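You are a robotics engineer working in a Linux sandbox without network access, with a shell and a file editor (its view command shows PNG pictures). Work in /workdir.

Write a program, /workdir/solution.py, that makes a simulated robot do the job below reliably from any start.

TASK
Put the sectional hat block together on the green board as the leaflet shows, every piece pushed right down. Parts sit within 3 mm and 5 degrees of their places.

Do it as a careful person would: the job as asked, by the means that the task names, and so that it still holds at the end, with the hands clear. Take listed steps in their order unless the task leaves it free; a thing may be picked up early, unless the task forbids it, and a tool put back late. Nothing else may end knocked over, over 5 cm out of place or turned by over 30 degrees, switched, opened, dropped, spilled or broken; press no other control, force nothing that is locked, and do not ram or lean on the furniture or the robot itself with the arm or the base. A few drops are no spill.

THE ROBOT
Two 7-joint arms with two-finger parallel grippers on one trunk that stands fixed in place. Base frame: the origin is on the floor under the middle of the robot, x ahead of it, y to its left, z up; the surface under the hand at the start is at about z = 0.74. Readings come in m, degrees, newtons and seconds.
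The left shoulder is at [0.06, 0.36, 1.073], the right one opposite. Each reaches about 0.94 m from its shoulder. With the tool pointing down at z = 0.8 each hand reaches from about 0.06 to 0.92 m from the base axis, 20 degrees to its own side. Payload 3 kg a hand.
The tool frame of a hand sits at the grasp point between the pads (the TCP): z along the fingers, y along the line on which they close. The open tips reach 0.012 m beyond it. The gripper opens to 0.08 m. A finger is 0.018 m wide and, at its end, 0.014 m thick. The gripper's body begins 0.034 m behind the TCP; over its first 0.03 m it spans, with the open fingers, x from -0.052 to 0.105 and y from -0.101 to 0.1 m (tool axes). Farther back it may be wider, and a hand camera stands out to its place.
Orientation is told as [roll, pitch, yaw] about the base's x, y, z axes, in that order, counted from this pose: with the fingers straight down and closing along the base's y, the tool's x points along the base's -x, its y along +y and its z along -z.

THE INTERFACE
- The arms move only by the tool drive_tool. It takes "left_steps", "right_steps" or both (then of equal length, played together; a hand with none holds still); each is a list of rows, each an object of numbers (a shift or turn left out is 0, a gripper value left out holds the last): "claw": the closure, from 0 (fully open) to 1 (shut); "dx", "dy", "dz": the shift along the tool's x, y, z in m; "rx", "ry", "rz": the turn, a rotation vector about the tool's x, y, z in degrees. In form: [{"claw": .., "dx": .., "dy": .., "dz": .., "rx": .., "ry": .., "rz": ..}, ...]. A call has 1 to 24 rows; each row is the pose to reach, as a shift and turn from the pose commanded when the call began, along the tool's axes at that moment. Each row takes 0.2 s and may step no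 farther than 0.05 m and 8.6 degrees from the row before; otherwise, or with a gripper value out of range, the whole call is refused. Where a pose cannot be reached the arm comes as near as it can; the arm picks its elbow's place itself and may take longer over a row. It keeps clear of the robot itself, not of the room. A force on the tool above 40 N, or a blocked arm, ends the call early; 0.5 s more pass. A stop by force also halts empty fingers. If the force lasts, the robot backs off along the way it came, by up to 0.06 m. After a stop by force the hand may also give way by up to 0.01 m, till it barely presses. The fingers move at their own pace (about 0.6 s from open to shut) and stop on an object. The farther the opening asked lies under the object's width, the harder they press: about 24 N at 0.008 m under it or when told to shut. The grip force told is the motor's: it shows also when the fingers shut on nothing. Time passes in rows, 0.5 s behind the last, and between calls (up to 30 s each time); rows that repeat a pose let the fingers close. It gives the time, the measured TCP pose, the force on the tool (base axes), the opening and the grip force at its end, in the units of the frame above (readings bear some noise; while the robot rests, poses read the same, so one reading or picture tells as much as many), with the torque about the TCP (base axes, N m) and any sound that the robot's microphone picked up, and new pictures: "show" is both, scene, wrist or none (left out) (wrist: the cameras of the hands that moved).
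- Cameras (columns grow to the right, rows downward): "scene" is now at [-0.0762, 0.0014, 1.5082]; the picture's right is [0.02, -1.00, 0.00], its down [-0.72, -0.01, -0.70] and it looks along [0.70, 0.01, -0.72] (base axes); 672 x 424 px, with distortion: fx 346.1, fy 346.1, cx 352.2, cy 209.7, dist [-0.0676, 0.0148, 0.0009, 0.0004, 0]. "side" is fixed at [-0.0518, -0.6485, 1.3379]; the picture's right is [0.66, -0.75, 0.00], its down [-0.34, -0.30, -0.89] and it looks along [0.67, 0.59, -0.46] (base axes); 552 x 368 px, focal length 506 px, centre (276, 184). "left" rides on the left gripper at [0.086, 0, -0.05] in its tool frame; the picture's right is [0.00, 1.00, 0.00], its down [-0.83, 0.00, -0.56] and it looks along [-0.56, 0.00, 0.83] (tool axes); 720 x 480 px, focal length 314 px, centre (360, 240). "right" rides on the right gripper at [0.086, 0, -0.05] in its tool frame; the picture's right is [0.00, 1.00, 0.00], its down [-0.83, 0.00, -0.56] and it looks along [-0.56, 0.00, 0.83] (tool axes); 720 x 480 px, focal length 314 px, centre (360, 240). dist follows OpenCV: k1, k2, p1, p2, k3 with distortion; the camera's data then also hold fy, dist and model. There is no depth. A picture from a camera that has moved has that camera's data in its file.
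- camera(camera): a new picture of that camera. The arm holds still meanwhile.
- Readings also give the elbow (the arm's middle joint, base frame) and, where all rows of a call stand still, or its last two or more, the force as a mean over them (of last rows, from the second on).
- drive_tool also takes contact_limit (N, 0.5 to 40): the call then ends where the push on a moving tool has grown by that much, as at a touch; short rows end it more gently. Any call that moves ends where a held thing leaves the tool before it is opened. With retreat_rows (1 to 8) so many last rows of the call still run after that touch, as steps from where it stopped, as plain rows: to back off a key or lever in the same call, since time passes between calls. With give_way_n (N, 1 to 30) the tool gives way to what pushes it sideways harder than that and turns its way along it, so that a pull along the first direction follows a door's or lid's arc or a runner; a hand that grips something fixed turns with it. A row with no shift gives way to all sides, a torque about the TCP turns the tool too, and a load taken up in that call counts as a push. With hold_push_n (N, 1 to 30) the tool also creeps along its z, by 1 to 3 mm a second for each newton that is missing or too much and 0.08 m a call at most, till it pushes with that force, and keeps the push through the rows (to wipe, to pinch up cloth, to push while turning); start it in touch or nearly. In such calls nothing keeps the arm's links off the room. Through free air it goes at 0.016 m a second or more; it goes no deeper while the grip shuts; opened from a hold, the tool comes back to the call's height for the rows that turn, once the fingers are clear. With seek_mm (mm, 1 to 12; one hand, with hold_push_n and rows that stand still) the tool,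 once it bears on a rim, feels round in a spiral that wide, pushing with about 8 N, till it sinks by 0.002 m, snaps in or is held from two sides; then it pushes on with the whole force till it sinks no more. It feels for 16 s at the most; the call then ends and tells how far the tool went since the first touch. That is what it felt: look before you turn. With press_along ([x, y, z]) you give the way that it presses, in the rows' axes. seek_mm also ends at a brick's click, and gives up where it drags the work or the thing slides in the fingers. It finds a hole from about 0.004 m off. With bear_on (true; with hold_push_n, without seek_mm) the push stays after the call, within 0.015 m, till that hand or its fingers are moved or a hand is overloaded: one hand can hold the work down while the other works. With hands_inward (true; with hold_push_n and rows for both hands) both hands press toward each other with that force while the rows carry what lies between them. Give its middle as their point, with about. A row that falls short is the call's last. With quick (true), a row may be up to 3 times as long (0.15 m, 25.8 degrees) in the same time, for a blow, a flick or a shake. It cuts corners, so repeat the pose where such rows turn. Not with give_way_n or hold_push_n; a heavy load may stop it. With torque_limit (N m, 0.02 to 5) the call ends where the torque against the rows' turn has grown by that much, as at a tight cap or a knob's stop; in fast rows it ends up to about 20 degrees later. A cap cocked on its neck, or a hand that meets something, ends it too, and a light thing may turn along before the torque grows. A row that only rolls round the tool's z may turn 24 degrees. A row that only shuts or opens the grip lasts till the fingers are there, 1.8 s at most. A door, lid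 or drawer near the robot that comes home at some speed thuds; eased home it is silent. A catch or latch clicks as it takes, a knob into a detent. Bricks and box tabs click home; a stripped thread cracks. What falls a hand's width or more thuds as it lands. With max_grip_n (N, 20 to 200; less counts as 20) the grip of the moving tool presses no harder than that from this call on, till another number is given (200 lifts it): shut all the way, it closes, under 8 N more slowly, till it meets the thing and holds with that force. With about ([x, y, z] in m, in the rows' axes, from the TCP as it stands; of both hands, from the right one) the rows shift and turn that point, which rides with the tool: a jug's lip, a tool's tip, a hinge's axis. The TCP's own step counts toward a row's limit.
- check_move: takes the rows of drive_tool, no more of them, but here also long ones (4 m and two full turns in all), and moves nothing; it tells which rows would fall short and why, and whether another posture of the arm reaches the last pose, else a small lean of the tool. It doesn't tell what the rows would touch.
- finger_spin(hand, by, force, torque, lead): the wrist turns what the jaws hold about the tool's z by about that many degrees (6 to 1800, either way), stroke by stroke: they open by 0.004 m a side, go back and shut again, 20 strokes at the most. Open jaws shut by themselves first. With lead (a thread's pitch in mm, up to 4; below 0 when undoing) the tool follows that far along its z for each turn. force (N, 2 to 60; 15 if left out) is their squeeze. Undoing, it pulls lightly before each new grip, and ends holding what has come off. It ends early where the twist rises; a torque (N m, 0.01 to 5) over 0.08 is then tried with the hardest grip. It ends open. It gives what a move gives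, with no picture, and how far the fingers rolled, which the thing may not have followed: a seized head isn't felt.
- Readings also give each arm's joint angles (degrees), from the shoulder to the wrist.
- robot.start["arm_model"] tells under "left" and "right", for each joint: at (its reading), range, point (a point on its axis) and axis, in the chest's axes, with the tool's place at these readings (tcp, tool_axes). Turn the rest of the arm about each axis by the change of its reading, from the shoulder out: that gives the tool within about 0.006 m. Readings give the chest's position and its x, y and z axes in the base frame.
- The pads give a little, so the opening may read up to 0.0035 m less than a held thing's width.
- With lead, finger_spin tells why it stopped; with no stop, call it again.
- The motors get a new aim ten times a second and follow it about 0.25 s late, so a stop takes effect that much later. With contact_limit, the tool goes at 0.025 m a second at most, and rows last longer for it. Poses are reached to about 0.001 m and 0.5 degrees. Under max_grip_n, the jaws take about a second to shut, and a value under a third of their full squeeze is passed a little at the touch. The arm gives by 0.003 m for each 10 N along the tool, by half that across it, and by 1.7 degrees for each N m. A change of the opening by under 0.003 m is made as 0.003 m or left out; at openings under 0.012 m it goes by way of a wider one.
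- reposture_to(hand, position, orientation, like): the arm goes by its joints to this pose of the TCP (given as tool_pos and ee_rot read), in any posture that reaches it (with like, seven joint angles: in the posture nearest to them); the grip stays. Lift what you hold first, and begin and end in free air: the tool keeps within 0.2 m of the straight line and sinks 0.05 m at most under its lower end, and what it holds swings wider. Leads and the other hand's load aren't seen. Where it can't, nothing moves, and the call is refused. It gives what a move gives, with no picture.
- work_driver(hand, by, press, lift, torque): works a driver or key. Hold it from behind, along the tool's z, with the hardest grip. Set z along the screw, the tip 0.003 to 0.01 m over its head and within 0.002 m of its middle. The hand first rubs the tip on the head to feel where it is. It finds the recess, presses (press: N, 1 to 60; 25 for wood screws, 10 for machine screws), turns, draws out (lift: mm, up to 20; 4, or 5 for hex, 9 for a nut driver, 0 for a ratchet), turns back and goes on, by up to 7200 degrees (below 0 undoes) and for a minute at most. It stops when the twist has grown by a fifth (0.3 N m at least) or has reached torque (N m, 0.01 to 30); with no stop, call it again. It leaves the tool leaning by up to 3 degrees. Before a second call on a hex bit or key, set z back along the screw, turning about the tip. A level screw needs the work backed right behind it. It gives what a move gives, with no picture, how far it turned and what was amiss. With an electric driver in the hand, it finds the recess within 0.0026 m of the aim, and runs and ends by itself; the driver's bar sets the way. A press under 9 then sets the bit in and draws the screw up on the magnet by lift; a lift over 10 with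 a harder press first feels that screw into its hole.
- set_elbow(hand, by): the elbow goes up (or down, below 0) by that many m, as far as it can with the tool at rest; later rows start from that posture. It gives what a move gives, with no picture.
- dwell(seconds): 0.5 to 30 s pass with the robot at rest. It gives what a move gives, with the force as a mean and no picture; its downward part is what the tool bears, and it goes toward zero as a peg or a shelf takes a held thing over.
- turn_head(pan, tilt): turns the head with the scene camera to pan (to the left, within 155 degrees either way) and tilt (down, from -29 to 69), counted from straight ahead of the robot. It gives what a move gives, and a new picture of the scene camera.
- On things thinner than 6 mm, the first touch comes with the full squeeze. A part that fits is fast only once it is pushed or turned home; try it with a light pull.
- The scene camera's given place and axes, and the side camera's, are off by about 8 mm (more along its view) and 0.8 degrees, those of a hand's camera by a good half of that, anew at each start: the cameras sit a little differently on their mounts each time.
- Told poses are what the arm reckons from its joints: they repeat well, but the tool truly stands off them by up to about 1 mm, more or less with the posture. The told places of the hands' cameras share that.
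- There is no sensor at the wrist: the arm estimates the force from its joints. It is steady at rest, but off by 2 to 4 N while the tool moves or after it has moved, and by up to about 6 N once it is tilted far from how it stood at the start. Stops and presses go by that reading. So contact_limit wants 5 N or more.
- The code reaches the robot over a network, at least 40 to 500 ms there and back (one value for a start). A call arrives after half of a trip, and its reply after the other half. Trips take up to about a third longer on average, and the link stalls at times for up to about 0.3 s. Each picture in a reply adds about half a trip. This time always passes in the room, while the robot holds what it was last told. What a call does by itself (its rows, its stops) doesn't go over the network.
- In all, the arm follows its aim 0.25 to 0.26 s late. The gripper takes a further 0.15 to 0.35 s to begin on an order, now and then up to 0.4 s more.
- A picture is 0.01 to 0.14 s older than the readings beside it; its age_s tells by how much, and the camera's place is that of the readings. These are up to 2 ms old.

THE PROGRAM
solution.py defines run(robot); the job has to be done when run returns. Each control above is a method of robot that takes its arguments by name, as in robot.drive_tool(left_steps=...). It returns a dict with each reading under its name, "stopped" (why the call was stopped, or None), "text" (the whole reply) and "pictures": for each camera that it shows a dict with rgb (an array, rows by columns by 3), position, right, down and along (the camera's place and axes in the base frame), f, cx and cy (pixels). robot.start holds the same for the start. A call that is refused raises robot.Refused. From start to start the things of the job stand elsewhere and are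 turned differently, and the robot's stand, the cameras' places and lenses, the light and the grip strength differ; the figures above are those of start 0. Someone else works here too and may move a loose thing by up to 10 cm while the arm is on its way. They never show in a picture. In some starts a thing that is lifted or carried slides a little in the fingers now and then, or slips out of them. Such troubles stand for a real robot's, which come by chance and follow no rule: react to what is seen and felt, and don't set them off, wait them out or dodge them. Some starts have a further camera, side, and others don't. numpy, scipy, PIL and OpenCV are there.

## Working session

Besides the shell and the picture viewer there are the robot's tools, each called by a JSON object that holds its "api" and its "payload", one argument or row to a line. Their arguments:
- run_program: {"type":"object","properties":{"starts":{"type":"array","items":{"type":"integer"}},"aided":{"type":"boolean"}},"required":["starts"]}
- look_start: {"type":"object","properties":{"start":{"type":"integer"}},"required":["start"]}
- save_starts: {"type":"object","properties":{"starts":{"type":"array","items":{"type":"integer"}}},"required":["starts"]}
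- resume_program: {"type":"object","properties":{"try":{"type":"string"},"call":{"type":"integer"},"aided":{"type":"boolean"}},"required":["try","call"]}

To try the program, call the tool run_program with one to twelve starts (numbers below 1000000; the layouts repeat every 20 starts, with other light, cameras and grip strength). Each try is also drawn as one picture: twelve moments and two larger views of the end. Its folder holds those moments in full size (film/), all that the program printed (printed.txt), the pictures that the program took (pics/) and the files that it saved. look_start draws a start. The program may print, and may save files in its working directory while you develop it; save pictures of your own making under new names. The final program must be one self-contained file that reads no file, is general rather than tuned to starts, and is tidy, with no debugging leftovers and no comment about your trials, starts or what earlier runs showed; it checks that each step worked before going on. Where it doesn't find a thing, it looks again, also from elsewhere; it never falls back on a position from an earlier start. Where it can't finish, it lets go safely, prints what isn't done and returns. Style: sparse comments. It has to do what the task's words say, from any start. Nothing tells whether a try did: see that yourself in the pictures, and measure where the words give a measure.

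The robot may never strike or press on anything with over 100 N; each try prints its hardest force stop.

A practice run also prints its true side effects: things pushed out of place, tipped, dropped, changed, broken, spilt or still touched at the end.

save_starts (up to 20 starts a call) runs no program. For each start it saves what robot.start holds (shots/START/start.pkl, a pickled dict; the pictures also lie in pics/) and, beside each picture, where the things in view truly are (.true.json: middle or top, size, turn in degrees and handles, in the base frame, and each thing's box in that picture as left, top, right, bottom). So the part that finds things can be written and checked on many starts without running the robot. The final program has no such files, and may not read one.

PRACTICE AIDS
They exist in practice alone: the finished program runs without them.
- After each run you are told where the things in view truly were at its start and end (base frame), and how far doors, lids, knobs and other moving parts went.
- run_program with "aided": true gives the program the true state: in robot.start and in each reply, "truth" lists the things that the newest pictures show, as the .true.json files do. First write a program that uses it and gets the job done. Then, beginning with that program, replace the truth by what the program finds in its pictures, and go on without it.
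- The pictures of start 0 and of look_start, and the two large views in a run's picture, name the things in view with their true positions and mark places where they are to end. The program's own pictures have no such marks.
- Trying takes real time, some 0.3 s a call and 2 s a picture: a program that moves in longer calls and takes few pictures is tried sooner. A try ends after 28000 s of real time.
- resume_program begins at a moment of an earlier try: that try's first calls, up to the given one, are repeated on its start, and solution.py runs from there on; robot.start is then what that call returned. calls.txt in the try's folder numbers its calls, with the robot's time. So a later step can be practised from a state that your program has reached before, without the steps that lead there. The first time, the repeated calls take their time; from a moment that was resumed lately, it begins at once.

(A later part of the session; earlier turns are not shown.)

{"api": "run_program", "payload": {
  "starts": [220,221,222,223,224,225,226,227,228,229]
}}

```text
start 220: the program ran to its end; ended at 913 s after 450 calls; force stops 0; side effects: none; picture: runs/065_start220/film.png
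truly, at the start (base frame, m): long brim piece middle [0.616, 0.214, 0.752], turned -3.0 degrees; short brim piece middle [0.69, 0.3, 0.752], turned 90.0 degrees; crown end piece middle [0.602, -0.195, 0.777], turned -95.0 degrees; crown side piece middle [0.723, -0.165, 0.777], turned -88.0 degrees; sizing slip middle [0.64, -0.362, 0.782], turned -90.0 degrees; long brim piece middle [0.69, 0.38, 0.752], turned 0.0 degrees; short brim piece middle [0.713, 0.469, 0.752], turned 95.0 degrees; crown end piece middle [0.628, -0.292, 0.777], turned -81.0 degrees; crown side piece middle [0.769, -0.34, 0.777], turned -111.0 degrees; sizing slip middle [0.64, -0.398, 0.782], turned -90.0 degrees; crown wedge middle [0.656, -0.471, 0.777], turned 7.0 degrees; slip holder middle [0.64, -0.38, 0.751], turned -90.0 degrees
truly, at the end (base frame, m): long brim piece middle [0.606, 0.02, 0.77], turned 90.0 degrees; short brim piece middle [0.692, -0.078, 0.77], turned -90.0 degrees; crown end piece middle [0.692, -0.039, 0.795], turned -90.0 degrees; crown side piece middle [0.739, 0.02, 0.795], turned -90.0 degrees; sizing slip middle [0.694, 0.046, 0.795], turned 90.0 degrees; long brim piece middle [0.778, 0.02, 0.77], turned -90.0 degrees; short brim piece middle [0.692, 0.117, 0.77], turned 90.0 degrees; crown end piece middle [0.692, 0.079, 0.795], turned 90.0 degrees; crown side piece middle [0.646, 0.02, 0.795], turned 90.0 degrees; sizing slip middle [0.69, -0.006, 0.795], turned -90.0 degrees; crown wedge middle [0.693, 0.02, 0.795], turned 90.0 degrees; yellow felt flower middle [0.605, 0.58, 0.746], turned -67.0 degrees; slip holder middle [0.64, -0.38, 0.751], turned -90.0 degrees; red felt flower middle [0.605, 0.665, 0.746], turned -90.0 degrees; blue felt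 flower middle [0.69, 0.58, 0.746], turned -21.0 degrees
Looking again: the crown wedge slipped out of the fingers.
Looking again: the crown wedge is no longer in its place.
The hat block is together.

start 221: the program ran to its end; ended at 776 s after 361 calls; force stops 0; side effects: none; picture: runs/065_start221/film.png
truly, at the start (base frame, m): long brim piece middle [0.59, 0.17, 0.752], turned 0.0 degrees; short brim piece middle [0.59, 0.25, 0.752], turned 90.0 degrees; crown end piece middle [0.543, -0.234, 0.777], turned -88.0 degrees; crown side piece middle [0.66, -0.253, 0.777], turned 83.0 degrees; sizing slip middle [0.521, -0.413, 0.782], turned -87.0 degrees; long brim piece middle [0.574, 0.333, 0.752], turned 1.0 degrees; short brim piece middle [0.621, 0.436, 0.752], turned 86.0 degrees; crown end piece middle [0.52, -0.329, 0.777], turned -104.0 degrees; crown side piece middle [0.62, -0.514, 0.777], turned 73.0 degrees; sizing slip middle [0.522, -0.449, 0.782], turned -87.0 degrees; crown wedge middle [0.655, -0.348, 0.777], turned -108.0 degrees; slip holder middle [0.522, -0.43, 0.751], turned -87.0 degrees; leaflet middle [0.832, 0.18, 0.873], turned -89.0 degrees; leaflet middle [0.826, -0.32, 0.873], turned 90.0 degrees
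truly, at the end (base frame, m): long brim piece middle [0.506, -0.03, 0.77], turned 90.0 degrees; short brim piece middle [0.592, -0.127, 0.77], turned -90.0 degrees; crown end piece middle [0.592, -0.089, 0.795], turned -90.0 degrees; crown side piece middle [0.545, -0.029, 0.795], turned 90.0 degrees; sizing slip middle [0.593, -0.003, 0.795], turned 90.0 degrees; long brim piece middle [0.678, -0.03, 0.77], turned -90.0 degrees; short brim piece middle [0.592, 0.067, 0.77], turned 90.0 degrees; crown end piece middle [0.592, 0.029, 0.795], turned 90.0 degrees; crown side piece middle [0.639, -0.03, 0.795], turned -90.0 degrees; sizing slip middle [0.59, -0.056, 0.795], turned -90.0 degrees; crown wedge middle [0.593, -0.03, 0.795], turned 90.0 degrees; yellow felt flower middle [0.505, 0.53, 0.746], turned -67.0 degrees; slip holder middle [0.522, -0.43, 0.751], turned -87.0 degrees; red felt flower middle [0.505, 0.615, 0.746], turned -90.0 degrees; blue felt flower middle [0.59, 0.53, 0.746], turned -21.0 degrees; pink felt flower middle [0.59, 0.615, 0.746], turned -44.0 degrees
The hat block is together.

start 222: the program ran to its end; ended at 770 s after 411 calls; force stops 0; side effects: none; picture: runs/065_start222/film.png
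truly, at the start (base frame, m): long brim piece middle [0.632, 0.058, 0.752], turned 0.0 degrees; short brim piece middle [0.685, 0.138, 0.752], turned 90.0 degrees; crown end piece middle [0.559, -0.337, 0.777], turned -91.0 degrees; crown side piece middle [0.695, -0.323, 0.777], turned -86.0 degrees; sizing slip middle [0.594, -0.536, 0.782], turned -111.0 degrees; long brim piece middle [0.644, 0.232, 0.752], turned 2.0 degrees; short brim piece middle [0.614, 0.324, 0.752], turned 84.0 degrees; crown end piece middle [0.584, -0.434, 0.777], turned -77.0 degrees; crown side piece middle [0.717, -0.596, 0.777], turned -153.0 degrees; sizing slip middle [0.581, -0.569, 0.782], turned -111.0 degrees; crown wedge middle [0.702, -0.425, 0.777], turned -100.0 degrees; leaflet middle [0.883, 0.085, 0.873], turned -90.0 degrees
truly, at the end (base frame, m): long brim piece middle [0.556, -0.13, 0.77], turned 90.0 degrees; short brim piece middle [0.642, -0.227, 0.77], turned -90.0 degrees; crown end piece middle [0.642, -0.189, 0.795], turned -90.0 degrees; crown side piece middle [0.689, -0.131, 0.795], turned -90.0 degrees; sizing slip middle [0.643, -0.104, 0.795], turned 90.0 degrees; long brim piece middle [0.728, -0.13, 0.77], turned -90.0 degrees; short brim piece middle [0.642, -0.033, 0.77], turned 90.0 degrees; crown end piece middle [0.642, -0.071, 0.795], turned 90.0 degrees; crown side piece middle [0.595, -0.131, 0.795], turned 90.0 degrees; sizing slip middle [0.64, -0.157, 0.795], turned -90.0 degrees; crown wedge middle [0.643, -0.131, 0.795], turned 90.0 degrees; red felt flower middle [0.555, 0.515, 0.746], turned -90.0 degrees; yellow felt flower middle [0.555, 0.43, 0.746], turned -67.0 degrees; slip holder middle [0.588, -0.552, 0.751], turned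 -111.0 degrees; pink felt flower middle [0.64, 0.515, 0.746], turned -44.0 degrees; blue felt flower middle [0.64, 0.43, 0.746], turned -21.0 degrees
truly, parts that move: iron heat dial turns from 0 (shut) to 270 (open) degrees: 0 at the start, 0 to 0 on the way, 0 at the end
The hat block is together.

start 223: the program ran to its end; ended at 884 s after 388 calls; force stops 0; side effects: none; picture: runs/065_start223/film.png
truly, at the start (base frame, m): long brim piece middle [0.69, 0.22, 0.752], turned 0.0 degrees; short brim piece middle [0.69, 0.3, 0.752], turned 90.0 degrees; crown end piece middle [0.6, -0.159, 0.777], turned 129.0 degrees; crown side piece middle [0.75, -0.199, 0.777], turned -85.0 degrees; sizing slip middle [0.52, -0.385, 0.782], turned -67.0 degrees; long brim piece middle [0.69, 0.38, 0.752], turned 0.0 degrees; short brim piece middle [0.674, 0.469, 0.752], turned 94.0 degrees; crown end piece middle [0.62, -0.289, 0.777], turned -80.0 degrees; crown side piece middle [0.754, -0.28, 0.777], turned 30.0 degrees; sizing slip middle [0.534, -0.418, 0.782], turned -67.0 degrees; crown wedge middle [0.766, -0.42, 0.777], turned 93.0 degrees; slip holder middle [0.527, -0.402, 0.751], turned -67.0 degrees; leaflet middle [0.925, 0.207, 0.873], turned -85.0 degrees; leaflet middle [0.926, -0.27, 0.873], turned 90.0 degrees
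truly, at the end (base frame, m): long brim piece middle [0.606, 0.02, 0.77], turned 90.0 degrees; short brim piece middle [0.692, -0.077, 0.77], turned -91.0 degrees; crown end piece middle [0.692, -0.039, 0.795], turned -90.0 degrees; crown side piece middle [0.739, 0.02, 0.795], turned -90.0 degrees; sizing slip middle [0.69, -0.006, 0.795], turned -90.0 degrees; long brim piece middle [0.778, 0.02, 0.77], turned -90.0 degrees; short brim piece middle [0.692, 0.117, 0.77], turned 89.0 degrees; crown end piece middle [0.692, 0.079, 0.795], turned 90.0 degrees; crown side piece middle [0.645, 0.02, 0.795], turned 90.0 degrees; sizing slip middle [0.69, 0.046, 0.795], turned 90.0 degrees; crown wedge middle [0.691, 0.02, 0.795], turned 90.0 degrees; slip holder middle [0.527, -0.402, 0.751], turned -67.0 degrees; yellow felt flower middle [0.605, 0.58, 0.746], turned -67.0 degrees; red felt flower middle [0.605, 0.665, 0.746], turned -90.0 degrees; blue felt flower middle [0.69, 0.58, 0.746], turned -21.0 degrees
truly, parts that move: iron heat dial turns from 0 (shut) to 270 (open) degrees: 0 at the start, 0 to 0 on the way, 0 at the end
The hat block is together.

start 224: the program ran to its end; ended at 1102 s after 518 calls; force stops 0; side effects: none; picture: runs/065_start224/film.png
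truly, at the start (base frame, m): long brim piece middle [0.609, 0.163, 0.752], turned 0.0 degrees; short brim piece middle [0.59, 0.25, 0.752], turned 90.0 degrees; crown end piece middle [0.515, -0.246, 0.777], turned -93.0 degrees; crown side piece middle [0.662, -0.228, 0.777], turned -105.0 degrees; sizing slip middle [0.541, -0.438, 0.782], turned -114.0 degrees; long brim piece middle [0.586, 0.342, 0.752], turned 2.0 degrees; short brim piece middle [0.621, 0.43, 0.752], turned 87.0 degrees; crown end piece middle [0.524, -0.329, 0.777], turned -96.0 degrees; crown side piece middle [0.671, -0.445, 0.777], turned -91.0 degrees; sizing slip middle [0.527, -0.47, 0.782], turned -114.0 degrees; crown wedge middle [0.662, -0.365, 0.777], turned 16.0 degrees; slip holder middle [0.534, -0.454, 0.751], turned -114.0 degrees; leaflet middle [0.826, -0.32, 0.873], turned 90.0 degrees; leaflet middle [0.835, 0.169, 0.873], turned -86.0 degrees
truly, at the end (base frame, m): long brim piece middle [0.506, -0.03, 0.77], turned 90.0 degrees; short brim piece middle [0.592, 0.067, 0.77], turned 90.0 degrees; crown end piece middle [0.592, -0.09, 0.795], turned -90.0 degrees; crown side piece middle [0.639, -0.03, 0.795], turned -90.0 degrees; sizing slip middle [0.59, -0.056, 0.795], turned -90.0 degrees; long brim piece middle [0.678, -0.03, 0.77], turned -90.0 degrees; short brim piece middle [0.592, -0.127, 0.77], turned -90.0 degrees; crown end piece middle [0.592, 0.029, 0.795], turned 90.0 degrees; crown side piece middle [0.545, -0.03, 0.795], turned 90.0 degrees; sizing slip middle [0.594, -0.003, 0.795], turned 90.0 degrees; crown wedge middle [0.593, -0.03, 0.795], turned 90.0 degrees; yellow felt flower middle [0.505, 0.53, 0.746], turned -67.0 degrees; slip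 holder middle [0.534, -0.454, 0.751], turned -114.0 degrees; red felt flower middle [0.505, 0.615, 0.746], turned -90.0 degrees; blue felt flower middle [0.59, 0.53, 0.746], turned -21.0 degrees; pink felt flower middle [0.59, 0.615, 0.746], turned -44.0 degrees
Looking again: the sizing slip slipped out of the fingers.
The hat block is together.

start 225: the program ran to its end; ended at 792 s after 439 calls; force stops 0; side effects: none; picture: runs/065_start225/film.png
truly, at the start (base frame, m): long brim piece middle [0.612, 0.115, 0.752], turned 0.0 degrees; short brim piece middle [0.59, 0.2, 0.752], turned 90.0 degrees; crown end piece middle [0.523, -0.281, 0.777], turned -105.0 degrees; crown side piece middle [0.681, -0.281, 0.777], turned -89.0 degrees; sizing slip middle [0.528, -0.509, 0.782], turned -104.0 degrees; long brim piece middle [0.59, 0.28, 0.752], turned 0.0 degrees; short brim piece middle [0.518, 0.371, 0.752], turned 90.0 degrees; crown end piece middle [0.54, -0.395, 0.777], turned -87.0 degrees; crown side piece middle [0.677, -0.476, 0.777], turned -76.0 degrees; sizing slip middle [0.52, -0.544, 0.782], turned -104.0 degrees; crown wedge middle [0.672, -0.378, 0.777], turned -178.0 degrees; slip holder middle [0.524, -0.526, 0.751], turned -104.0 degrees; leaflet middle [0.831, 0.107, 0.873], turned -89.0 degrees
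truly, at the end (base frame, m): long brim piece middle [0.506, -0.08, 0.77], turned 90.0 degrees; short brim piece middle [0.592, -0.177, 0.77], turned -90.0 degrees; crown end piece middle [0.593, -0.139, 0.795], turned -90.0 degrees; crown side piece middle [0.545, -0.08, 0.795], turned 90.0 degrees; sizing slip middle [0.59, -0.106, 0.795], turned -90.0 degrees; long brim piece middle [0.678, -0.08, 0.77], turned -90.0 degrees; short brim piece middle [0.592, 0.018, 0.77], turned 90.0 degrees; crown end piece middle [0.592, -0.02, 0.795], turned 90.0 degrees; crown side piece middle [0.639, -0.08, 0.795], turned -90.0 degrees; sizing slip middle [0.591, -0.054, 0.795], turned 90.0 degrees; crown wedge middle [0.592, -0.08, 0.795], turned 90.0 degrees; yellow felt flower middle [0.505, 0.48, 0.746], turned -67.0 degrees; slip holder middle [0.524, -0.526, 0.751], turned -104.0 degrees; red felt flower middle [0.505, 0.565, 0.746], turned -90.0 degrees; blue felt flower middle [0.59, 0.48, 0.746], turned -21.0 degrees; pink felt flower middle [0.59, 0.565, 0.746], turned -44.0 degrees
The hat block is together.

start 226: the program ran to its end; ended at 702 s after 364 calls; force stops 0; side effects: none; picture: runs/065_start226/film.png
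truly, at the start (base frame, m): long brim piece middle [0.64, 0.27, 0.752], turned 0.0 degrees; short brim piece middle [0.64, 0.35, 0.752], turned 90.0 degrees; crown end piece middle [0.61, -0.143, 0.777], turned -94.0 degrees; crown side piece middle [0.732, -0.151, 0.777], turned -39.0 degrees; sizing slip middle [0.566, -0.324, 0.782], turned -95.0 degrees; long brim piece middle [0.651, 0.465, 0.752], turned 10.0 degrees; short brim piece middle [0.449, 0.44, 0.752], turned -94.0 degrees; crown end piece middle [0.5, -0.237, 0.777], turned -77.0 degrees; crown side piece middle [0.642, -0.263, 0.777], turned -100.0 degrees; sizing slip middle [0.563, -0.36, 0.782], turned -95.0 degrees; crown wedge middle [0.618, -0.427, 0.777], turned -172.0 degrees; leaflet middle [0.882, 0.278, 0.873], turned -86.0 degrees; slip holder middle [0.564, -0.342, 0.751], turned -95.0 degrees
truly, at the end (base frame, m): long brim piece middle [0.556, 0.07, 0.77], turned 90.0 degrees; short brim piece middle [0.642, -0.028, 0.77], turned -90.0 degrees; crown end piece middle [0.643, 0.011, 0.795], turned -90.0 degrees; crown side piece middle [0.595, 0.07, 0.795], turned 90.0 degrees; sizing slip middle [0.64, 0.044, 0.795], turned -90.0 degrees; long brim piece middle [0.728, 0.07, 0.77], turned -90.0 degrees; short brim piece middle [0.642, 0.167, 0.77], turned 90.0 degrees; crown end piece middle [0.642, 0.128, 0.795], turned 90.0 degrees; crown side piece middle [0.689, 0.07, 0.795], turned -90.0 degrees; sizing slip middle [0.64, 0.096, 0.795], turned 90.0 degrees; crown wedge middle [0.641, 0.07, 0.795], turned 90.0 degrees; slip holder middle [0.564, -0.342, 0.751], turned -95.0 degrees; yellow felt flower middle [0.555, 0.63, 0.746], turned -67.0 degrees; red felt flower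 middle [0.555, 0.715, 0.746], turned -90.0 degrees; blue felt flower middle [0.64, 0.63, 0.746], turned -21.0 degrees
truly, parts that move: iron heat dial turns from 0 (shut) to 270 (open) degrees: 0 at the start, 0 to 0 on the way, 0 at the end
The hat block is together.

start 227: the program ran to its end; ended at 889 s after 401 calls; force stops 0; side effects: none; picture: runs/065_start227/film.png
truly, at the start (base frame, m): long brim piece middle [0.678, 0.215, 0.752], turned -2.0 degrees; short brim piece middle [0.69, 0.3, 0.752], turned 90.0 degrees; crown end piece middle [0.554, -0.147, 0.777], turned 64.0 degrees; crown side piece middle [0.736, -0.164, 0.777], turned -96.0 degrees; sizing slip middle [0.591, -0.374, 0.782], turned -61.0 degrees; long brim piece middle [0.69, 0.38, 0.752], turned 0.0 degrees; short brim piece middle [0.646, 0.481, 0.752], turned 105.0 degrees; crown end piece middle [0.66, -0.261, 0.777], turned -93.0 degrees; crown side piece middle [0.746, -0.395, 0.777], turned 11.0 degrees; sizing slip middle [0.608, -0.405, 0.782], turned -61.0 degrees; crown wedge middle [0.783, -0.242, 0.777], turned -90.0 degrees; slip holder middle [0.599, -0.39, 0.751], turned -61.0 degrees; leaflet middle [0.933, 0.189, 0.873], turned -86.0 degrees; leaflet middle [0.926, -0.27, 0.873], turned 90.0 degrees; yellow felt flower middle [0.605, 0.58, 0.746], turned -67.0 degrees
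truly, at the end (base frame, m): long brim piece middle [0.606, 0.02, 0.77], turned 90.0 degrees; short brim piece middle [0.692, 0.117, 0.77], turned 90.0 degrees; crown end piece middle [0.692, -0.04, 0.795], turned -90.0 degrees; crown side piece middle [0.739, 0.02, 0.795], turned -90.0 degrees; sizing slip middle [0.692, -0.007, 0.795], turned -90.0 degrees; long brim piece middle [0.778, 0.02, 0.77], turned -90.0 degrees; short brim piece middle [0.693, -0.077, 0.77], turned -90.0 degrees; crown end piece middle [0.692, 0.079, 0.795], turned 90.0 degrees; crown side piece middle [0.645, 0.02, 0.795], turned 90.0 degrees; sizing slip middle [0.693, 0.047, 0.795], turned 90.0 degrees; crown wedge middle [0.692, 0.02, 0.795], turned -90.0 degrees; slip holder middle [0.599, -0.39, 0.751], turned -61.0 degrees; yellow felt flower middle [0.605, 0.58, 0.746], turned -67.0 degrees; red felt flower middle [0.605, 0.665, 0.746], turned -90.0 degrees; blue felt flower middle [0.69, 0.58, 0.746], turned -21.0 degrees
Looking again: the long brim piece slipped out of the fingers.
The hat block is together.

start 228: the program ran to its end; ended at 846 s after 435 calls; force stops 0; side effects: none; picture: runs/065_start228/film.png
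truly, at the start (base frame, m): long brim piece middle [0.577, 0.219, 0.752], turned 1.0 degrees; short brim piece middle [0.59, 0.3, 0.752], turned 90.0 degrees; crown end piece middle [0.557, -0.186, 0.777], turned 116.0 degrees; crown side piece middle [0.68, -0.204, 0.777], turned -101.0 degrees; sizing slip middle [0.486, -0.388, 0.782], turned -90.0 degrees; long brim piece middle [0.572, 0.394, 0.752], turned 2.0 degrees; short brim piece middle [0.489, 0.489, 0.752], turned 83.0 degrees; crown end piece middle [0.558, -0.289, 0.777], turned -89.0 degrees; crown side piece middle [0.63, -0.39, 0.777], turned -142.0 degrees; sizing slip middle [0.486, -0.424, 0.782], turned -90.0 degrees; crown wedge middle [0.68, -0.3, 0.777], turned -96.0 degrees; leaflet middle [0.848, 0.184, 0.873], turned -90.0 degrees; slip holder middle [0.486, -0.406, 0.751], turned -90.0 degrees; leaflet middle [0.826, -0.27, 0.873], turned 90.0 degrees; grooved post middle [0.995, 0.29, 0.816], turned 0.0 degrees; post holder middle [0.995, 0.245, 0.755], turned 90.0 degrees
truly, at the end (base frame, m): long brim piece middle [0.506, 0.02, 0.77], turned 90.0 degrees; short brim piece middle [0.592, 0.117, 0.77], turned 90.0 degrees; crown end piece middle [0.593, -0.039, 0.795], turned -90.0 degrees; crown side piece middle [0.545, 0.02, 0.795], turned 90.0 degrees; sizing slip middle [0.594, 0.047, 0.795], turned 90.0 degrees; long brim piece middle [0.678, 0.02, 0.77], turned -90.0 degrees; short brim piece middle [0.592, -0.077, 0.77], turned -89.0 degrees; crown end piece middle [0.592, 0.08, 0.795], turned 90.0 degrees; crown side piece middle [0.639, 0.02, 0.795], turned -90.0 degrees; sizing slip middle [0.59, -0.006, 0.795], turned -90.0 degrees; crown wedge middle [0.593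, 0.02, 0.795], turned -90.0 degrees; slip holder middle [0.486, -0.406, 0.751], turned -90.0 degrees; yellow felt flower middle [0.505, 0.58, 0.746], turned -67.0 degrees; red felt flower middle [0.505, 0.665, 0.746], turned -90.0 degrees; blue felt flower middle [0.59, 0.58, 0.746], turned -21.0 degrees; pink felt flower middle [0.59, 0.665, 0.746], turned -44.0 degrees
Looking again: the crown end piece is no longer in its place.
The hat block is together.

start 229: the program ran to its end; ended at 874 s after 401 calls; force stops 0; side effects: none; picture: runs/065_start229/film.png
truly, at the start (base frame, m): long brim piece middle [0.657, 0.263, 0.752], turned 174.0 degrees; short brim piece middle [0.69, 0.35, 0.752], turned 90.0 degrees; crown end piece middle [0.643, -0.126, 0.777], turned -94.0 degrees; crown side piece middle [0.762, -0.12, 0.777], turned -80.0 degrees; sizing slip middle [0.654, -0.362, 0.782], turned -66.0 degrees; long brim piece middle [0.69, 0.43, 0.752], turned 0.0 degrees; short brim piece middle [0.636, 0.523, 0.752], turned 96.0 degrees; crown end piece middle [0.615, -0.236, 0.777], turned -77.0 degrees; crown side piece middle [0.76, -0.287, 0.777], turned -92.0 degrees; sizing slip middle [0.669, -0.395, 0.782], turned -66.0 degrees; crown wedge middle [0.749, -0.207, 0.777], turned 24.0 degrees; slip holder middle [0.662, -0.378, 0.751], turned -66.0 degrees; leaflet middle [0.939, 0.268, 0.873], turned -86.0 degrees; leaflet middle [0.926, -0.22, 0.873], turned 90.0 degrees
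truly, at the end (base frame, m): long brim piece middle [0.606, 0.07, 0.77], turned 90.0 degrees; short brim piece middle [0.692, 0.167, 0.77], turned 90.0 degrees; crown end piece middle [0.692, 0.129, 0.795], turned 90.0 degrees; crown side piece middle [0.645, 0.07, 0.795], turned 90.0 degrees; sizing slip middle [0.694, 0.096, 0.795], turned 90.0 degrees; long brim piece middle [0.778, 0.07, 0.77], turned -90.0 degrees; short brim piece middle [0.692, -0.027, 0.77], turned -90.0 degrees; crown end piece middle [0.692, 0.011, 0.795], turned -90.0 degrees; crown side piece middle [0.739, 0.07, 0.795], turned -90.0 degrees; sizing slip middle [0.69, 0.044, 0.795], turned -90.0 degrees; crown wedge middle [0.692, 0.07, 0.795], turned -90.0 degrees; yellow felt flower middle [0.605, 0.63, 0.746], turned -67.0 degrees; slip holder middle [0.662, -0.378, 0.751], turned -66.0 degrees; red felt flower middle [0.605, 0.715, 0.746], turned -90.0 degrees
truly, parts that move: iron heat dial turns from 0 (shut) to 270 (open) degrees: 0 at the start, 0 to 0 on the way, 0 at the end
Looking again: the crown side piece is no longer in its place.
The hat block is together.
```

View /workdir/runs/065_start224/film.png

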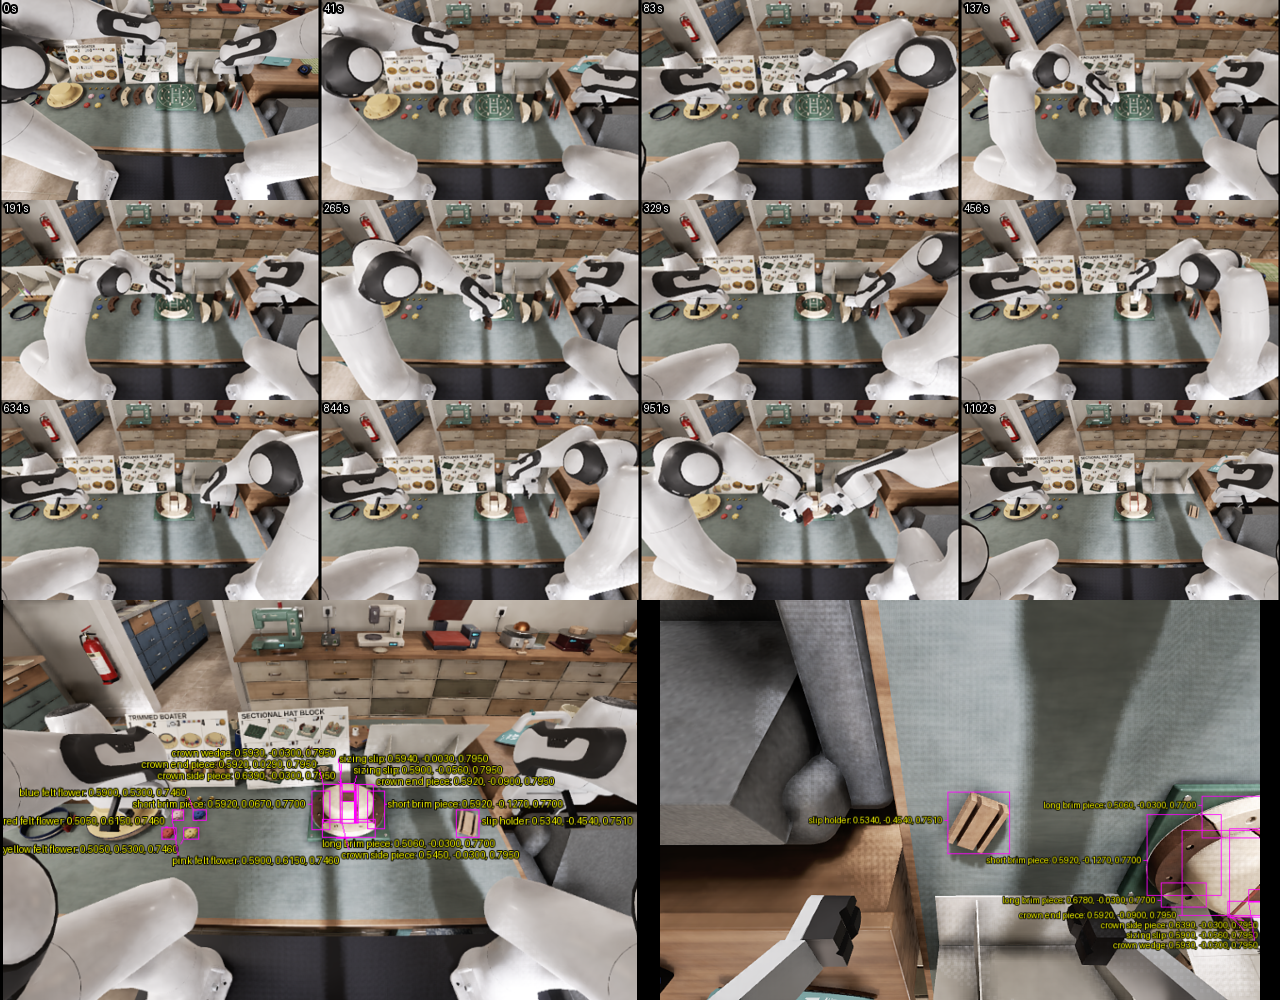

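```bash
cd /workdir && cmp solution.py final_v6.py && echo same
```

```text
same
```

{"api": "run_program", "payload": {
  "starts": [230,231,232,233,234,235,236,237,238,239]
}}

```text
start 230: the program ran to its end; ended at 943 s after 443 calls; force stops 0; side effects: none; picture: runs/066_start230/film.png
truly, at the start (base frame, m): long brim piece middle [0.648, 0.064, 0.752], turned 1.0 degrees; short brim piece middle [0.64, 0.15, 0.752], turned 90.0 degrees; crown end piece middle [0.533, -0.335, 0.777], turned -80.0 degrees; crown side piece middle [0.719, -0.349, 0.777], turned -103.0 degrees; sizing slip middle [0.502, -0.526, 0.782], turned -68.0 degrees; long brim piece middle [0.609, 0.243, 0.752], turned 2.0 degrees; short brim piece middle [0.586, 0.334, 0.752], turned -88.0 degrees; crown end piece middle [0.629, -0.427, 0.777], turned -86.0 degrees; crown side piece middle [0.68, -0.507, 0.777], turned -69.0 degrees; sizing slip middle [0.515, -0.559, 0.782], turned -68.0 degrees; crown wedge middle [0.716, -0.596, 0.777], turned 87.0 degrees; slip holder middle [0.509, -0.542, 0.751], turned -68.0 degrees; leaflet middle [0.888, 0.031, 0.873], turned -91.0 degrees
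truly, at the end (base frame, m): long brim piece middle [0.556, -0.13, 0.77], turned 90.0 degrees; short brim piece middle [0.642, -0.227, 0.77], turned -90.0 degrees; crown end piece middle [0.642, -0.189, 0.795], turned -90.0 degrees; crown side piece middle [0.595, -0.13, 0.795], turned 90.0 degrees; sizing slip middle [0.641, -0.157, 0.795], turned -90.0 degrees; long brim piece middle [0.728, -0.13, 0.77], turned -90.0 degrees; short brim piece middle [0.642, -0.033, 0.77], turned 90.0 degrees; crown end piece middle [0.642, -0.07, 0.795], turned 90.0 degrees; crown side piece middle [0.689, -0.13, 0.795], turned -90.0 degrees; sizing slip middle [0.644, -0.104, 0.795], turned 90.0 degrees; crown wedge middle [0.641, -0.13, 0.795], turned -90.0 degrees; slip holder middle [0.509, -0.542, 0.751], turned -68.0 degrees; red felt flower middle [0.555, 0.515, 0.746], turned -90.0 degrees; yellow felt flower middle [0.555, 0.43, 0.746], turned -67.0 degrees; pink felt flower middle [0.64, 0.515, 0.746], turned -44.0 degrees; blue felt flower middle [0.64, 0.43, 0.746], turned -21.0 degrees
truly, parts that move: iron heat dial turns from 0 (shut) to 270 (open) degrees: 0 at the start, 0 to 0 on the way, 0 at the end
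Looking again: the crown wedge sits askew in the fingers.
The hat block is together.

start 231: the program ran to its end; ended at 769 s after 402 calls; force stops 0; side effects: none; picture: runs/066_start231/film.png
truly, at the start (base frame, m): long brim piece middle [0.69, 0.17, 0.752], turned 0.0 degrees; short brim piece middle [0.69, 0.25, 0.752], turned 90.0 degrees; crown end piece middle [0.642, -0.231, 0.777], turned -86.0 degrees; crown side piece middle [0.777, -0.264, 0.777], turned -93.0 degrees; sizing slip middle [0.621, -0.417, 0.782], turned -82.0 degrees; long brim piece middle [0.69, 0.33, 0.752], turned 0.0 degrees; short brim piece middle [0.631, 0.414, 0.752], turned 91.0 degrees; crown end piece middle [0.498, -0.334, 0.777], turned 86.0 degrees; crown side piece middle [0.708, -0.338, 0.777], turned -155.0 degrees; sizing slip middle [0.626, -0.452, 0.782], turned -82.0 degrees; crown wedge middle [0.655, -0.521, 0.777], turned 146.0 degrees; slip holder middle [0.624, -0.434, 0.751], turned -82.0 degrees; leaflet middle [0.927, 0.193, 0.873], turned -85.0 degrees
truly, at the end (base frame, m): long brim piece middle [0.606, -0.03, 0.77], turned 90.0 degrees; short brim piece middle [0.692, -0.127, 0.77], turned -90.0 degrees; crown end piece middle [0.692, -0.089, 0.795], turned -90.0 degrees; crown side piece middle [0.645, -0.029, 0.795], turned 90.0 degrees; sizing slip middle [0.694, -0.003, 0.795], turned 90.0 degrees; long brim piece middle [0.778, -0.03, 0.77], turned -90.0 degrees; short brim piece middle [0.692, 0.067, 0.77], turned 89.0 degrees; crown end piece middle [0.692, 0.029, 0.795], turned 90.0 degrees; crown side piece middle [0.739, -0.029, 0.795], turned -90.0 degrees; sizing slip middle [0.693, -0.056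, 0.795], turned -90.0 degrees; crown wedge middle [0.692, -0.029, 0.795], turned -90.0 degrees; yellow felt flower middle [0.605, 0.53, 0.746], turned -67.0 degrees; slip holder middle [0.624, -0.435, 0.751], turned -82.0 degrees; red felt flower middle [0.605, 0.615, 0.746], turned -90.0 degrees; blue felt flower middle [0.69, 0.53, 0.746], turned -21.0 degrees
The hat block is together.

start 232: the program ran to its end; ended at 2672 s after 879 calls; force stops 2, the hardest at 40 N; side effects: hb end0 on the floor; picture: runs/066_start232/film.png
truly, at the start (base frame, m): long brim piece middle [0.727, 0.216, 0.752], turned 0.0 degrees; short brim piece middle [0.69, 0.3, 0.752], turned 90.0 degrees; crown end piece middle [0.616, -0.178, 0.777], turned -98.0 degrees; crown side piece middle [0.766, -0.197, 0.777], turned -120.0 degrees; sizing slip middle [0.622, -0.356, 0.782], turned -73.0 degrees; long brim piece middle [0.675, 0.386, 0.752], turned -4.0 degrees; short brim piece middle [0.731, 0.49, 0.752], turned 94.0 degrees; crown end piece middle [0.587, -0.281, 0.777], turned -92.0 degrees; crown side piece middle [0.759, -0.332, 0.777], turned -64.0 degrees; sizing slip middle [0.632, -0.391, 0.782], turned -73.0 degrees; crown wedge middle [0.774, -0.417, 0.777], turned 118.0 degrees; slip holder middle [0.627, -0.373, 0.751], turned -73.0 degrees; leaflet middle [0.926, -0.27, 0.873], turned 90.0 degrees; leaflet middle [0.941, 0.228, 0.873], turned -87.0 degrees
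truly, at the end (base frame, m): long brim piece middle [0.607, 0.019, 0.77], turned 90.0 degrees; short brim piece middle [0.691, 0.117, 0.77], turned 90.0 degrees; crown end piece middle [0.35, 0.535, 0.029], turned -161.0 degrees; crown side piece middle [0.766, -0.197, 0.777], turned -120.0 degrees; sizing slip middle [0.622, -0.356, 0.782], turned -73.0 degrees; long brim piece middle [0.777, 0.02, 0.77], turned -90.0 degrees; short brim piece middle [0.692, -0.078, 0.77], turned -90.0 degrees; crown end piece middle [0.693, 0.079, 0.795], turned 90.0 degrees; crown side piece middle [0.759, -0.332, 0.777], turned -64.0 degrees; sizing slip middle [0.632, -0.391, 0.782], turned -73.0 degrees; crown wedge middle [0.774, -0.417, 0.777], turned 118.0 degrees; yellow felt flower middle [0.605, 0.58, 0.746], turned -67.0 degrees; slip holder middle [0.627, -0.373, 0.751], turned -73.0 degrees; red felt flower middle [0.605, 0.665, 0.746], turned -90.0 degrees; blue felt flower middle [0.69, 0.58, 0.746], turned -21.0 degrees
truly, parts that move: iron heat dial turns from 0 (shut) to 270 (open) degrees: 0 at the start, 0 to 0 on the way, 0 at the end
Looking again: the left hand did not get through: stopped in row 18 (left hand): the force on the tool passed its limit at 40 N (the readings are from after the stop); the commanded pose is now the measured one.
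Looking again: the crown end piece slipped out of the fingers.
Looking again: the crown end piece slipped out of the fingers.
Looking again: the crown end piece slipped out of the fingers.
Looking again: the right hand did not get through: out of reach.
Looking again: the crown end piece slipped out of the fingers.
Looking again: a crown end piece is nowhere to be seen.
Looking again: a crown end piece is nowhere to be seen.
Stopped: a crown end piece is nowhere to be seen.
Not in place: crown end piece, crown side piece, crown side piece, crown wedge, sizing slip, sizing slip.

start 233: the program ran to its end; ended at 825 s after 422 calls; force stops 0; side effects: none; picture: runs/066_start233/film.png
truly, at the start (base frame, m): long brim piece middle [0.647, 0.214, 0.752], turned 4.0 degrees; short brim piece middle [0.69, 0.3, 0.752], turned 90.0 degrees; crown end piece middle [0.61, -0.18, 0.777], turned -89.0 degrees; crown side piece middle [0.771, -0.182, 0.777], turned -59.0 degrees; sizing slip middle [0.66, -0.376, 0.782], turned -117.0 degrees; long brim piece middle [0.69, 0.38, 0.752], turned 0.0 degrees; short brim piece middle [0.651, 0.478, 0.752], turned 81.0 degrees; crown end piece middle [0.625, -0.263, 0.777], turned 85.0 degrees; crown side piece middle [0.782, -0.423, 0.777], turned -15.0 degrees; sizing slip middle [0.644, -0.408, 0.782], turned -117.0 degrees; crown wedge middle [0.775, -0.275, 0.777], turned 26.0 degrees; leaflet middle [0.936, 0.214, 0.873], turned -88.0 degrees
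truly, at the end (base frame, m): long brim piece middle [0.606, 0.02, 0.77], turned 90.0 degrees; short brim piece middle [0.692, -0.078, 0.77], turned -90.0 degrees; crown end piece middle [0.692, 0.079, 0.795], turned 90.0 degrees; crown side piece middle [0.739, 0.02, 0.795], turned -90.0 degrees; sizing slip middle [0.693, 0.046, 0.795], turned 90.0 degrees; long brim piece middle [0.777, 0.02, 0.77], turned -90.0 degrees; short brim piece middle [0.692, 0.117, 0.77], turned 90.0 degrees; crown end piece middle [0.692, -0.04, 0.795], turned -90.0 degrees; crown side piece middle [0.645, 0.02, 0.795], turned 90.0 degrees; sizing slip middle [0.69, -0.007, 0.795], turned -90.0 degrees; crown wedge middle [0.691, 0.02, 0.795], turned 90.0 degrees; yellow felt flower middle [0.605, 0.58, 0.746], turned -67.0 degrees; red felt flower middle [0.605, 0.665, 0.746], turned -90.0 degrees; slip holder middle [0.652, -0.392, 0.751], turned -117.0 degrees; blue felt flower middle [0.69, 0.58, 0.746], turned -21.0 degrees
truly, parts that move: iron heat dial turns from 0 (shut) to 270 (open) degrees: 0 at the start, 0 to 0 on the way, 0 at the end
Looking again: the long brim piece is no longer in its place.
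The hat block is together.

start 234: the program ran to its end; ended at 809 s after 399 calls; force stops 0; side effects: none; picture: runs/066_start234/film.png
truly, at the start (base frame, m): long brim piece middle [0.571, 0.11, 0.752], turned 0.0 degrees; short brim piece middle [0.59, 0.2, 0.752], turned 90.0 degrees; crown end piece middle [0.538, -0.292, 0.777], turned -98.0 degrees; crown side piece middle [0.662, -0.263, 0.777], turned -88.0 degrees; sizing slip middle [0.435, -0.483, 0.782], turned -101.0 degrees; long brim piece middle [0.59, 0.28, 0.752], turned 0.0 degrees; short brim piece middle [0.553, 0.381, 0.752], turned -83.0 degrees; crown end piece middle [0.52, -0.401, 0.777], turned -91.0 degrees; crown side piece middle [0.588, -0.472, 0.777], turned -92.0 degrees; sizing slip middle [0.428, -0.518, 0.782], turned -101.0 degrees; crown wedge middle [0.644, -0.396, 0.777], turned 36.0 degrees; slip holder middle [0.431, -0.501, 0.751], turned -101.0 degrees; leaflet middle [0.826, -0.37, 0.873], turned 90.0 degrees; leaflet middle [0.847, 0.079, 0.873], turned -91.0 degrees
truly, at the end (base frame, m): long brim piece middle [0.506, -0.08, 0.77], turned 90.0 degrees; short brim piece middle [0.592, 0.017, 0.77], turned 90.0 degrees; crown end piece middle [0.593, -0.139, 0.795], turned -90.0 degrees; crown side piece middle [0.639, -0.08, 0.795], turned -90.0 degrees; sizing slip middle [0.594, -0.054, 0.795], turned 90.0 degrees; long brim piece middle [0.678, -0.08, 0.77], turned -90.0 degrees; short brim piece middle [0.592, -0.177, 0.77], turned -90.0 degrees; crown end piece middle [0.592, -0.02, 0.795], turned 90.0 degrees; crown side piece middle [0.545, -0.08, 0.795], turned 90.0 degrees; sizing slip middle [0.594, -0.106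, 0.795], turned -90.0 degrees; crown wedge middle [0.592, -0.08, 0.795], turned -90.0 degrees; slip holder middle [0.431, -0.501, 0.751], turned -102.0 degrees; yellow felt flower middle [0.505, 0.48, 0.746], turned -67.0 degrees; red felt flower middle [0.505, 0.565, 0.746], turned -90.0 degrees; blue felt flower middle [0.59, 0.48, 0.746], turned -21.0 degrees; pink felt flower middle [0.59, 0.565, 0.746], turned -44.0 degrees
Looking again: the crown end piece slipped out of the fingers.
The hat block is together.

start 235: the program ran to its end; ended at 755 s after 408 calls; force stops 0; side effects: none; picture: runs/066_start235/film.png
truly, at the start (base frame, m): long brim piece middle [0.733, 0.213, 0.752], turned -2.0 degrees; short brim piece middle [0.74, 0.3, 0.752], turned 90.0 degrees; crown end piece middle [0.639, -0.178, 0.777], turned -111.0 degrees; crown side piece middle [0.789, -0.176, 0.777], turned -71.0 degrees; sizing slip middle [0.715, -0.402, 0.782], turned -67.0 degrees; long brim piece middle [0.74, 0.38, 0.752], turned 0.0 degrees; short brim piece middle [0.637, 0.478, 0.752], turned 81.0 degrees; crown end piece middle [0.64, -0.287, 0.777], turned -91.0 degrees; crown side piece middle [0.825, -0.355, 0.777], turned -90.0 degrees; sizing slip middle [0.729, -0.435, 0.782], turned -67.0 degrees; crown wedge middle [0.757, -0.287, 0.777], turned -73.0 degrees; slip holder middle [0.722, -0.418, 0.751], turned -67.0 degrees
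truly, at the end (base frame, m): long brim piece middle [0.656, 0.02, 0.77], turned 90.0 degrees; short brim piece middle [0.743, -0.077, 0.77], turned -90.0 degrees; crown end piece middle [0.742, 0.08, 0.795], turned 90.0 degrees; crown side piece middle [0.696, 0.02, 0.795], turned 90.0 degrees; sizing slip middle [0.74, 0.046, 0.795], turned 90.0 degrees; long brim piece middle [0.828, 0.02, 0.77], turned -90.0 degrees; short brim piece middle [0.742, 0.118, 0.77], turned 90.0 degrees; crown end piece middle [0.742, -0.039, 0.795], turned -90.0 degrees; crown side piece middle [0.789, 0.02, 0.795], turned -90.0 degrees; sizing slip middle [0.74, -0.006, 0.795], turned -90.0 degrees; crown wedge middle [0.743, 0.02, 0.795], turned 90.0 degrees; yellow felt flower middle [0.655, 0.58, 0.746], turned -67.0 degrees; red felt flower middle [0.655, 0.665, 0.746], turned -90.0 degrees
truly, parts that move: iron heat dial turns from 0 (shut) to 270 (open) degrees: 0 at the start, 0 to 0 on the way, 0 at the end
The hat block is together.

start 236: the program ran to its end; ended at 1153 s after 542 calls; force stops 0; side effects: none; picture: runs/066_start236/film.png
truly, at the start (base frame, m): long brim piece middle [0.604, 0.111, 0.752], turned 1.0 degrees; short brim piece middle [0.59, 0.2, 0.752], turned 90.0 degrees; crown end piece middle [0.491, -0.292, 0.777], turned -97.0 degrees; crown side piece middle [0.672, -0.328, 0.777], turned -110.0 degrees; sizing slip middle [0.461, -0.442, 0.782], turned -88.0 degrees; long brim piece middle [0.594, 0.296, 0.752], turned 3.0 degrees; short brim piece middle [0.63, 0.389, 0.752], turned 87.0 degrees; crown end piece middle [0.522, -0.382, 0.777], turned -90.0 degrees; crown side piece middle [0.607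, -0.496, 0.777], turned -110.0 degrees; sizing slip middle [0.462, -0.478, 0.782], turned -88.0 degrees; crown wedge middle [0.433, -0.553, 0.777], turned 3.0 degrees; slip holder middle [0.462, -0.46, 0.751], turned -88.0 degrees; leaflet middle [0.826, 0.122, 0.873], turned -88.0 degrees
truly, at the end (base frame, m): long brim piece middle [0.506, -0.08, 0.77], turned 90.0 degrees; short brim piece middle [0.592, -0.177, 0.77], turned -90.0 degrees; crown end piece middle [0.593, -0.139, 0.795], turned -90.0 degrees; crown side piece middle [0.545, -0.079, 0.795], turned 90.0 degrees; sizing slip middle [0.59, -0.106, 0.795], turned -90.0 degrees; long brim piece middle [0.678, -0.08, 0.77], turned -90.0 degrees; short brim piece middle [0.593, 0.017, 0.77], turned 90.0 degrees; crown end piece middle [0.592, -0.021, 0.795], turned 90.0 degrees; crown side piece middle [0.639, -0.079, 0.795], turned -90.0 degrees; sizing slip middle [0.591, -0.053, 0.795], turned 90.0 degrees; crown wedge middle [0.592, -0.08, 0.796], turned 90.0 degrees; slip holder middle [0.462, -0.46, 0.751], turned -88.0 degrees; yellow felt flower middle [0.505, 0.48, 0.746], turned -67.0 degrees; red felt flower middle [0.505, 0.565, 0.746], turned -90.0 degrees; blue felt flower middle [0.59, 0.48, 0.746], turned -21.0 degrees; pink felt flower middle [0.59, 0.565, 0.746], turned -44.0 degrees
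Looking again: the sizing slip slipped out of the fingers.
Looking again: the sizing slip slipped out of the fingers.
Looking again: the sizing slip slipped out of the fingers.
The hat block is together.

start 237: the program ran to its end; ended at 1026 s after 445 calls; force stops 0; side effects: none; picture: runs/066_start237/film.png
truly, at the start (base frame, m): long brim piece middle [0.686, 0.167, 0.752], turned 2.0 degrees; short brim piece middle [0.69, 0.25, 0.752], turned 90.0 degrees; crown end piece middle [0.597, -0.239, 0.777], turned -99.0 degrees; crown side piece middle [0.724, -0.246, 0.777], turned -73.0 degrees; sizing slip middle [0.64, -0.412, 0.782], turned -90.0 degrees; long brim piece middle [0.69, 0.33, 0.752], turned 0.0 degrees; short brim piece middle [0.668, 0.425, 0.752], turned 81.0 degrees; crown end piece middle [0.624, -0.337, 0.777], turned -99.0 degrees; crown side piece middle [0.768, -0.398, 0.777], turned -87.0 degrees; sizing slip middle [0.64, -0.448, 0.782], turned -90.0 degrees; crown wedge middle [0.505, -0.486, 0.777], turned 72.0 degrees; slip holder middle [0.64, -0.43, 0.751], turned -90.0 degrees
truly, at the end (base frame, m): long brim piece middle [0.606, -0.03, 0.77], turned 90.0 degrees; short brim piece middle [0.692, -0.127, 0.77], turned -90.0 degrees; crown end piece middle [0.692, -0.089, 0.795], turned -90.0 degrees; crown side piece middle [0.739, -0.029, 0.795], turned -90.0 degrees; sizing slip middle [0.69, -0.003, 0.795], turned 90.0 degrees; long brim piece middle [0.778, -0.03, 0.77], turned -90.0 degrees; short brim piece middle [0.692, 0.067, 0.77], turned 90.0 degrees; crown end piece middle [0.692, 0.03, 0.795], turned 90.0 degrees; crown side piece middle [0.645, -0.029, 0.795],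 turned 90.0 degrees; sizing slip middle [0.694, -0.056, 0.795], turned -90.0 degrees; crown wedge middle [0.692, -0.029, 0.795], turned 90.0 degrees; yellow felt flower middle [0.605, 0.53, 0.746], turned -67.0 degrees; red felt flower middle [0.605, 0.615, 0.746], turned -90.0 degrees; slip holder middle [0.64, -0.43, 0.751], turned -90.0 degrees; blue felt flower middle [0.69, 0.53, 0.746], turned -21.0 degrees
Looking again: the crown end piece slipped out of the fingers.
The hat block is together.

start 238: the program ran to its end; ended at 746 s after 399 calls; force stops 0; side effects: none; picture: runs/066_start238/film.png
truly, at the start (base frame, m): long brim piece middle [0.612, 0.213, 0.752], turned -1.0 degrees; short brim piece middle [0.64, 0.3, 0.752], turned 90.0 degrees; crown end piece middle [0.567, -0.188, 0.777], turned -77.0 degrees; crown side piece middle [0.704, -0.228, 0.777], turned -68.0 degrees; sizing slip middle [0.527, -0.394, 0.782], turned -62.0 degrees; long brim piece middle [0.569, 0.397, 0.752], turned 1.0 degrees; short brim piece middle [0.602, 0.485, 0.752], turned 90.0 degrees; crown end piece middle [0.578, -0.296, 0.777], turned -85.0 degrees; crown side piece middle [0.716, -0.331, 0.777], turned -177.0 degrees; sizing slip middle [0.544, -0.426, 0.782], turned -62.0 degrees; crown wedge middle [0.713, -0.442, 0.777], turned -118.0 degrees; slip holder middle [0.536, -0.41, 0.751], turned -62.0 degrees; leaflet middle [0.887, 0.213, 0.873], turned -87.0 degrees
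truly, at the end (base frame, m): long brim piece middle [0.557, 0.02, 0.77], turned 90.0 degrees; short brim piece middle [0.642, -0.078, 0.77], turned -90.0 degrees; crown end piece middle [0.642, -0.039, 0.795], turned -90.0 degrees; crown side piece middle [0.595, 0.02, 0.795], turned 90.0 degrees; sizing slip middle [0.641, 0.046, 0.795], turned 90.0 degrees; long brim piece middle [0.728, 0.02, 0.77], turned -90.0 degrees; short brim piece middle [0.642, 0.117, 0.77], turned 90.0 degrees; crown end piece middle [0.642, 0.078, 0.795], turned 90.0 degrees; crown side piece middle [0.689, 0.02, 0.795], turned -90.0 degrees; sizing slip middle [0.643, -0.007, 0.795], turned -90.0 degrees; crown wedge middle [0.641, 0.02, 0.795], turned -90.0 degrees; slip holder middle [0.536, -0.41, 0.751], turned -62.0 degrees; yellow felt flower middle [0.555, 0.58, 0.746], turned -67.0 degrees; red felt flower middle [0.555, 0.665, 0.746], turned -90.0 degrees; blue felt flower middle [0.64, 0.58, 0.746], turned -21.0 degrees; pink felt flower middle [0.64, 0.665, 0.746], turned -44.0 degrees
truly, parts that move: iron heat dial turns from 0 (shut) to 270 (open) degrees: 0 at the start, 0 to 0 on the way, 0 at the end
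Looking again: the crown side piece slipped out of the fingers.
The hat block is together.

start 239: the program ran to its end; ended at 1016 s after 496 calls; force stops 0; side effects: none; picture: runs/066_start239/film.png
truly, at the start (base frame, m): long brim piece middle [0.698, 0.113, 0.752], turned -1.0 degrees; short brim piece middle [0.69, 0.2, 0.752], turned 90.0 degrees; crown end piece middle [0.52, -0.275, 0.777], turned -103.0 degrees; crown side piece middle [0.694, -0.338, 0.777], turned -96.0 degrees; sizing slip middle [0.615, -0.468, 0.782], turned -82.0 degrees; long brim piece middle [0.69, 0.28, 0.752], turned 0.0 degrees; short brim piece middle [0.592, 0.382, 0.752], turned 103.0 degrees; crown end piece middle [0.571, -0.384, 0.777], turned -100.0 degrees; crown side piece middle [0.665, -0.576, 0.777], turned -76.0 degrees; sizing slip middle [0.62, -0.504, 0.782], turned -82.0 degrees; crown wedge middle [0.792, -0.325, 0.777], turned 93.0 degrees; slip holder middle [0.618, -0.486, 0.751], turned -82.0 degrees
truly, at the end (base frame, m): long brim piece middle [0.606, -0.08, 0.77], turned 90.0 degrees; short brim piece middle [0.692, -0.176, 0.77], turned -90.0 degrees; crown end piece middle [0.692, -0.139, 0.795], turned -90.0 degrees; crown side piece middle [0.739, -0.08, 0.795], turned -90.0 degrees; sizing slip middle [0.694, -0.054, 0.795], turned 90.0 degrees; long brim piece middle [0.778, -0.08, 0.77], turned -90.0 degrees; short brim piece middle [0.693, 0.017, 0.77], turned 90.0 degrees; crown end piece middle [0.692, -0.021, 0.795], turned 90.0 degrees; crown side piece middle [0.645, -0.08, 0.795], turned 90.0 degrees; sizing slip middle [0.69, -0.106, 0.795], turned -90.0 degrees; crown wedge middle [0.692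, -0.08, 0.795], turned 90.0 degrees; yellow felt flower middle [0.605, 0.48, 0.746], turned -67.0 degrees; slip holder middle [0.618, -0.486, 0.751], turned -82.0 degrees; red felt flower middle [0.605, 0.565, 0.746], turned -90.0 degrees; blue felt flower middle [0.69, 0.48, 0.746], turned -21.0 degrees; pink felt flower middle [0.69, 0.565, 0.746], turned -44.0 degrees
Looking again: the long brim piece slipped out of the fingers.
Looking again: the sizing slip slipped out of the fingers.
The hat block is together.
```

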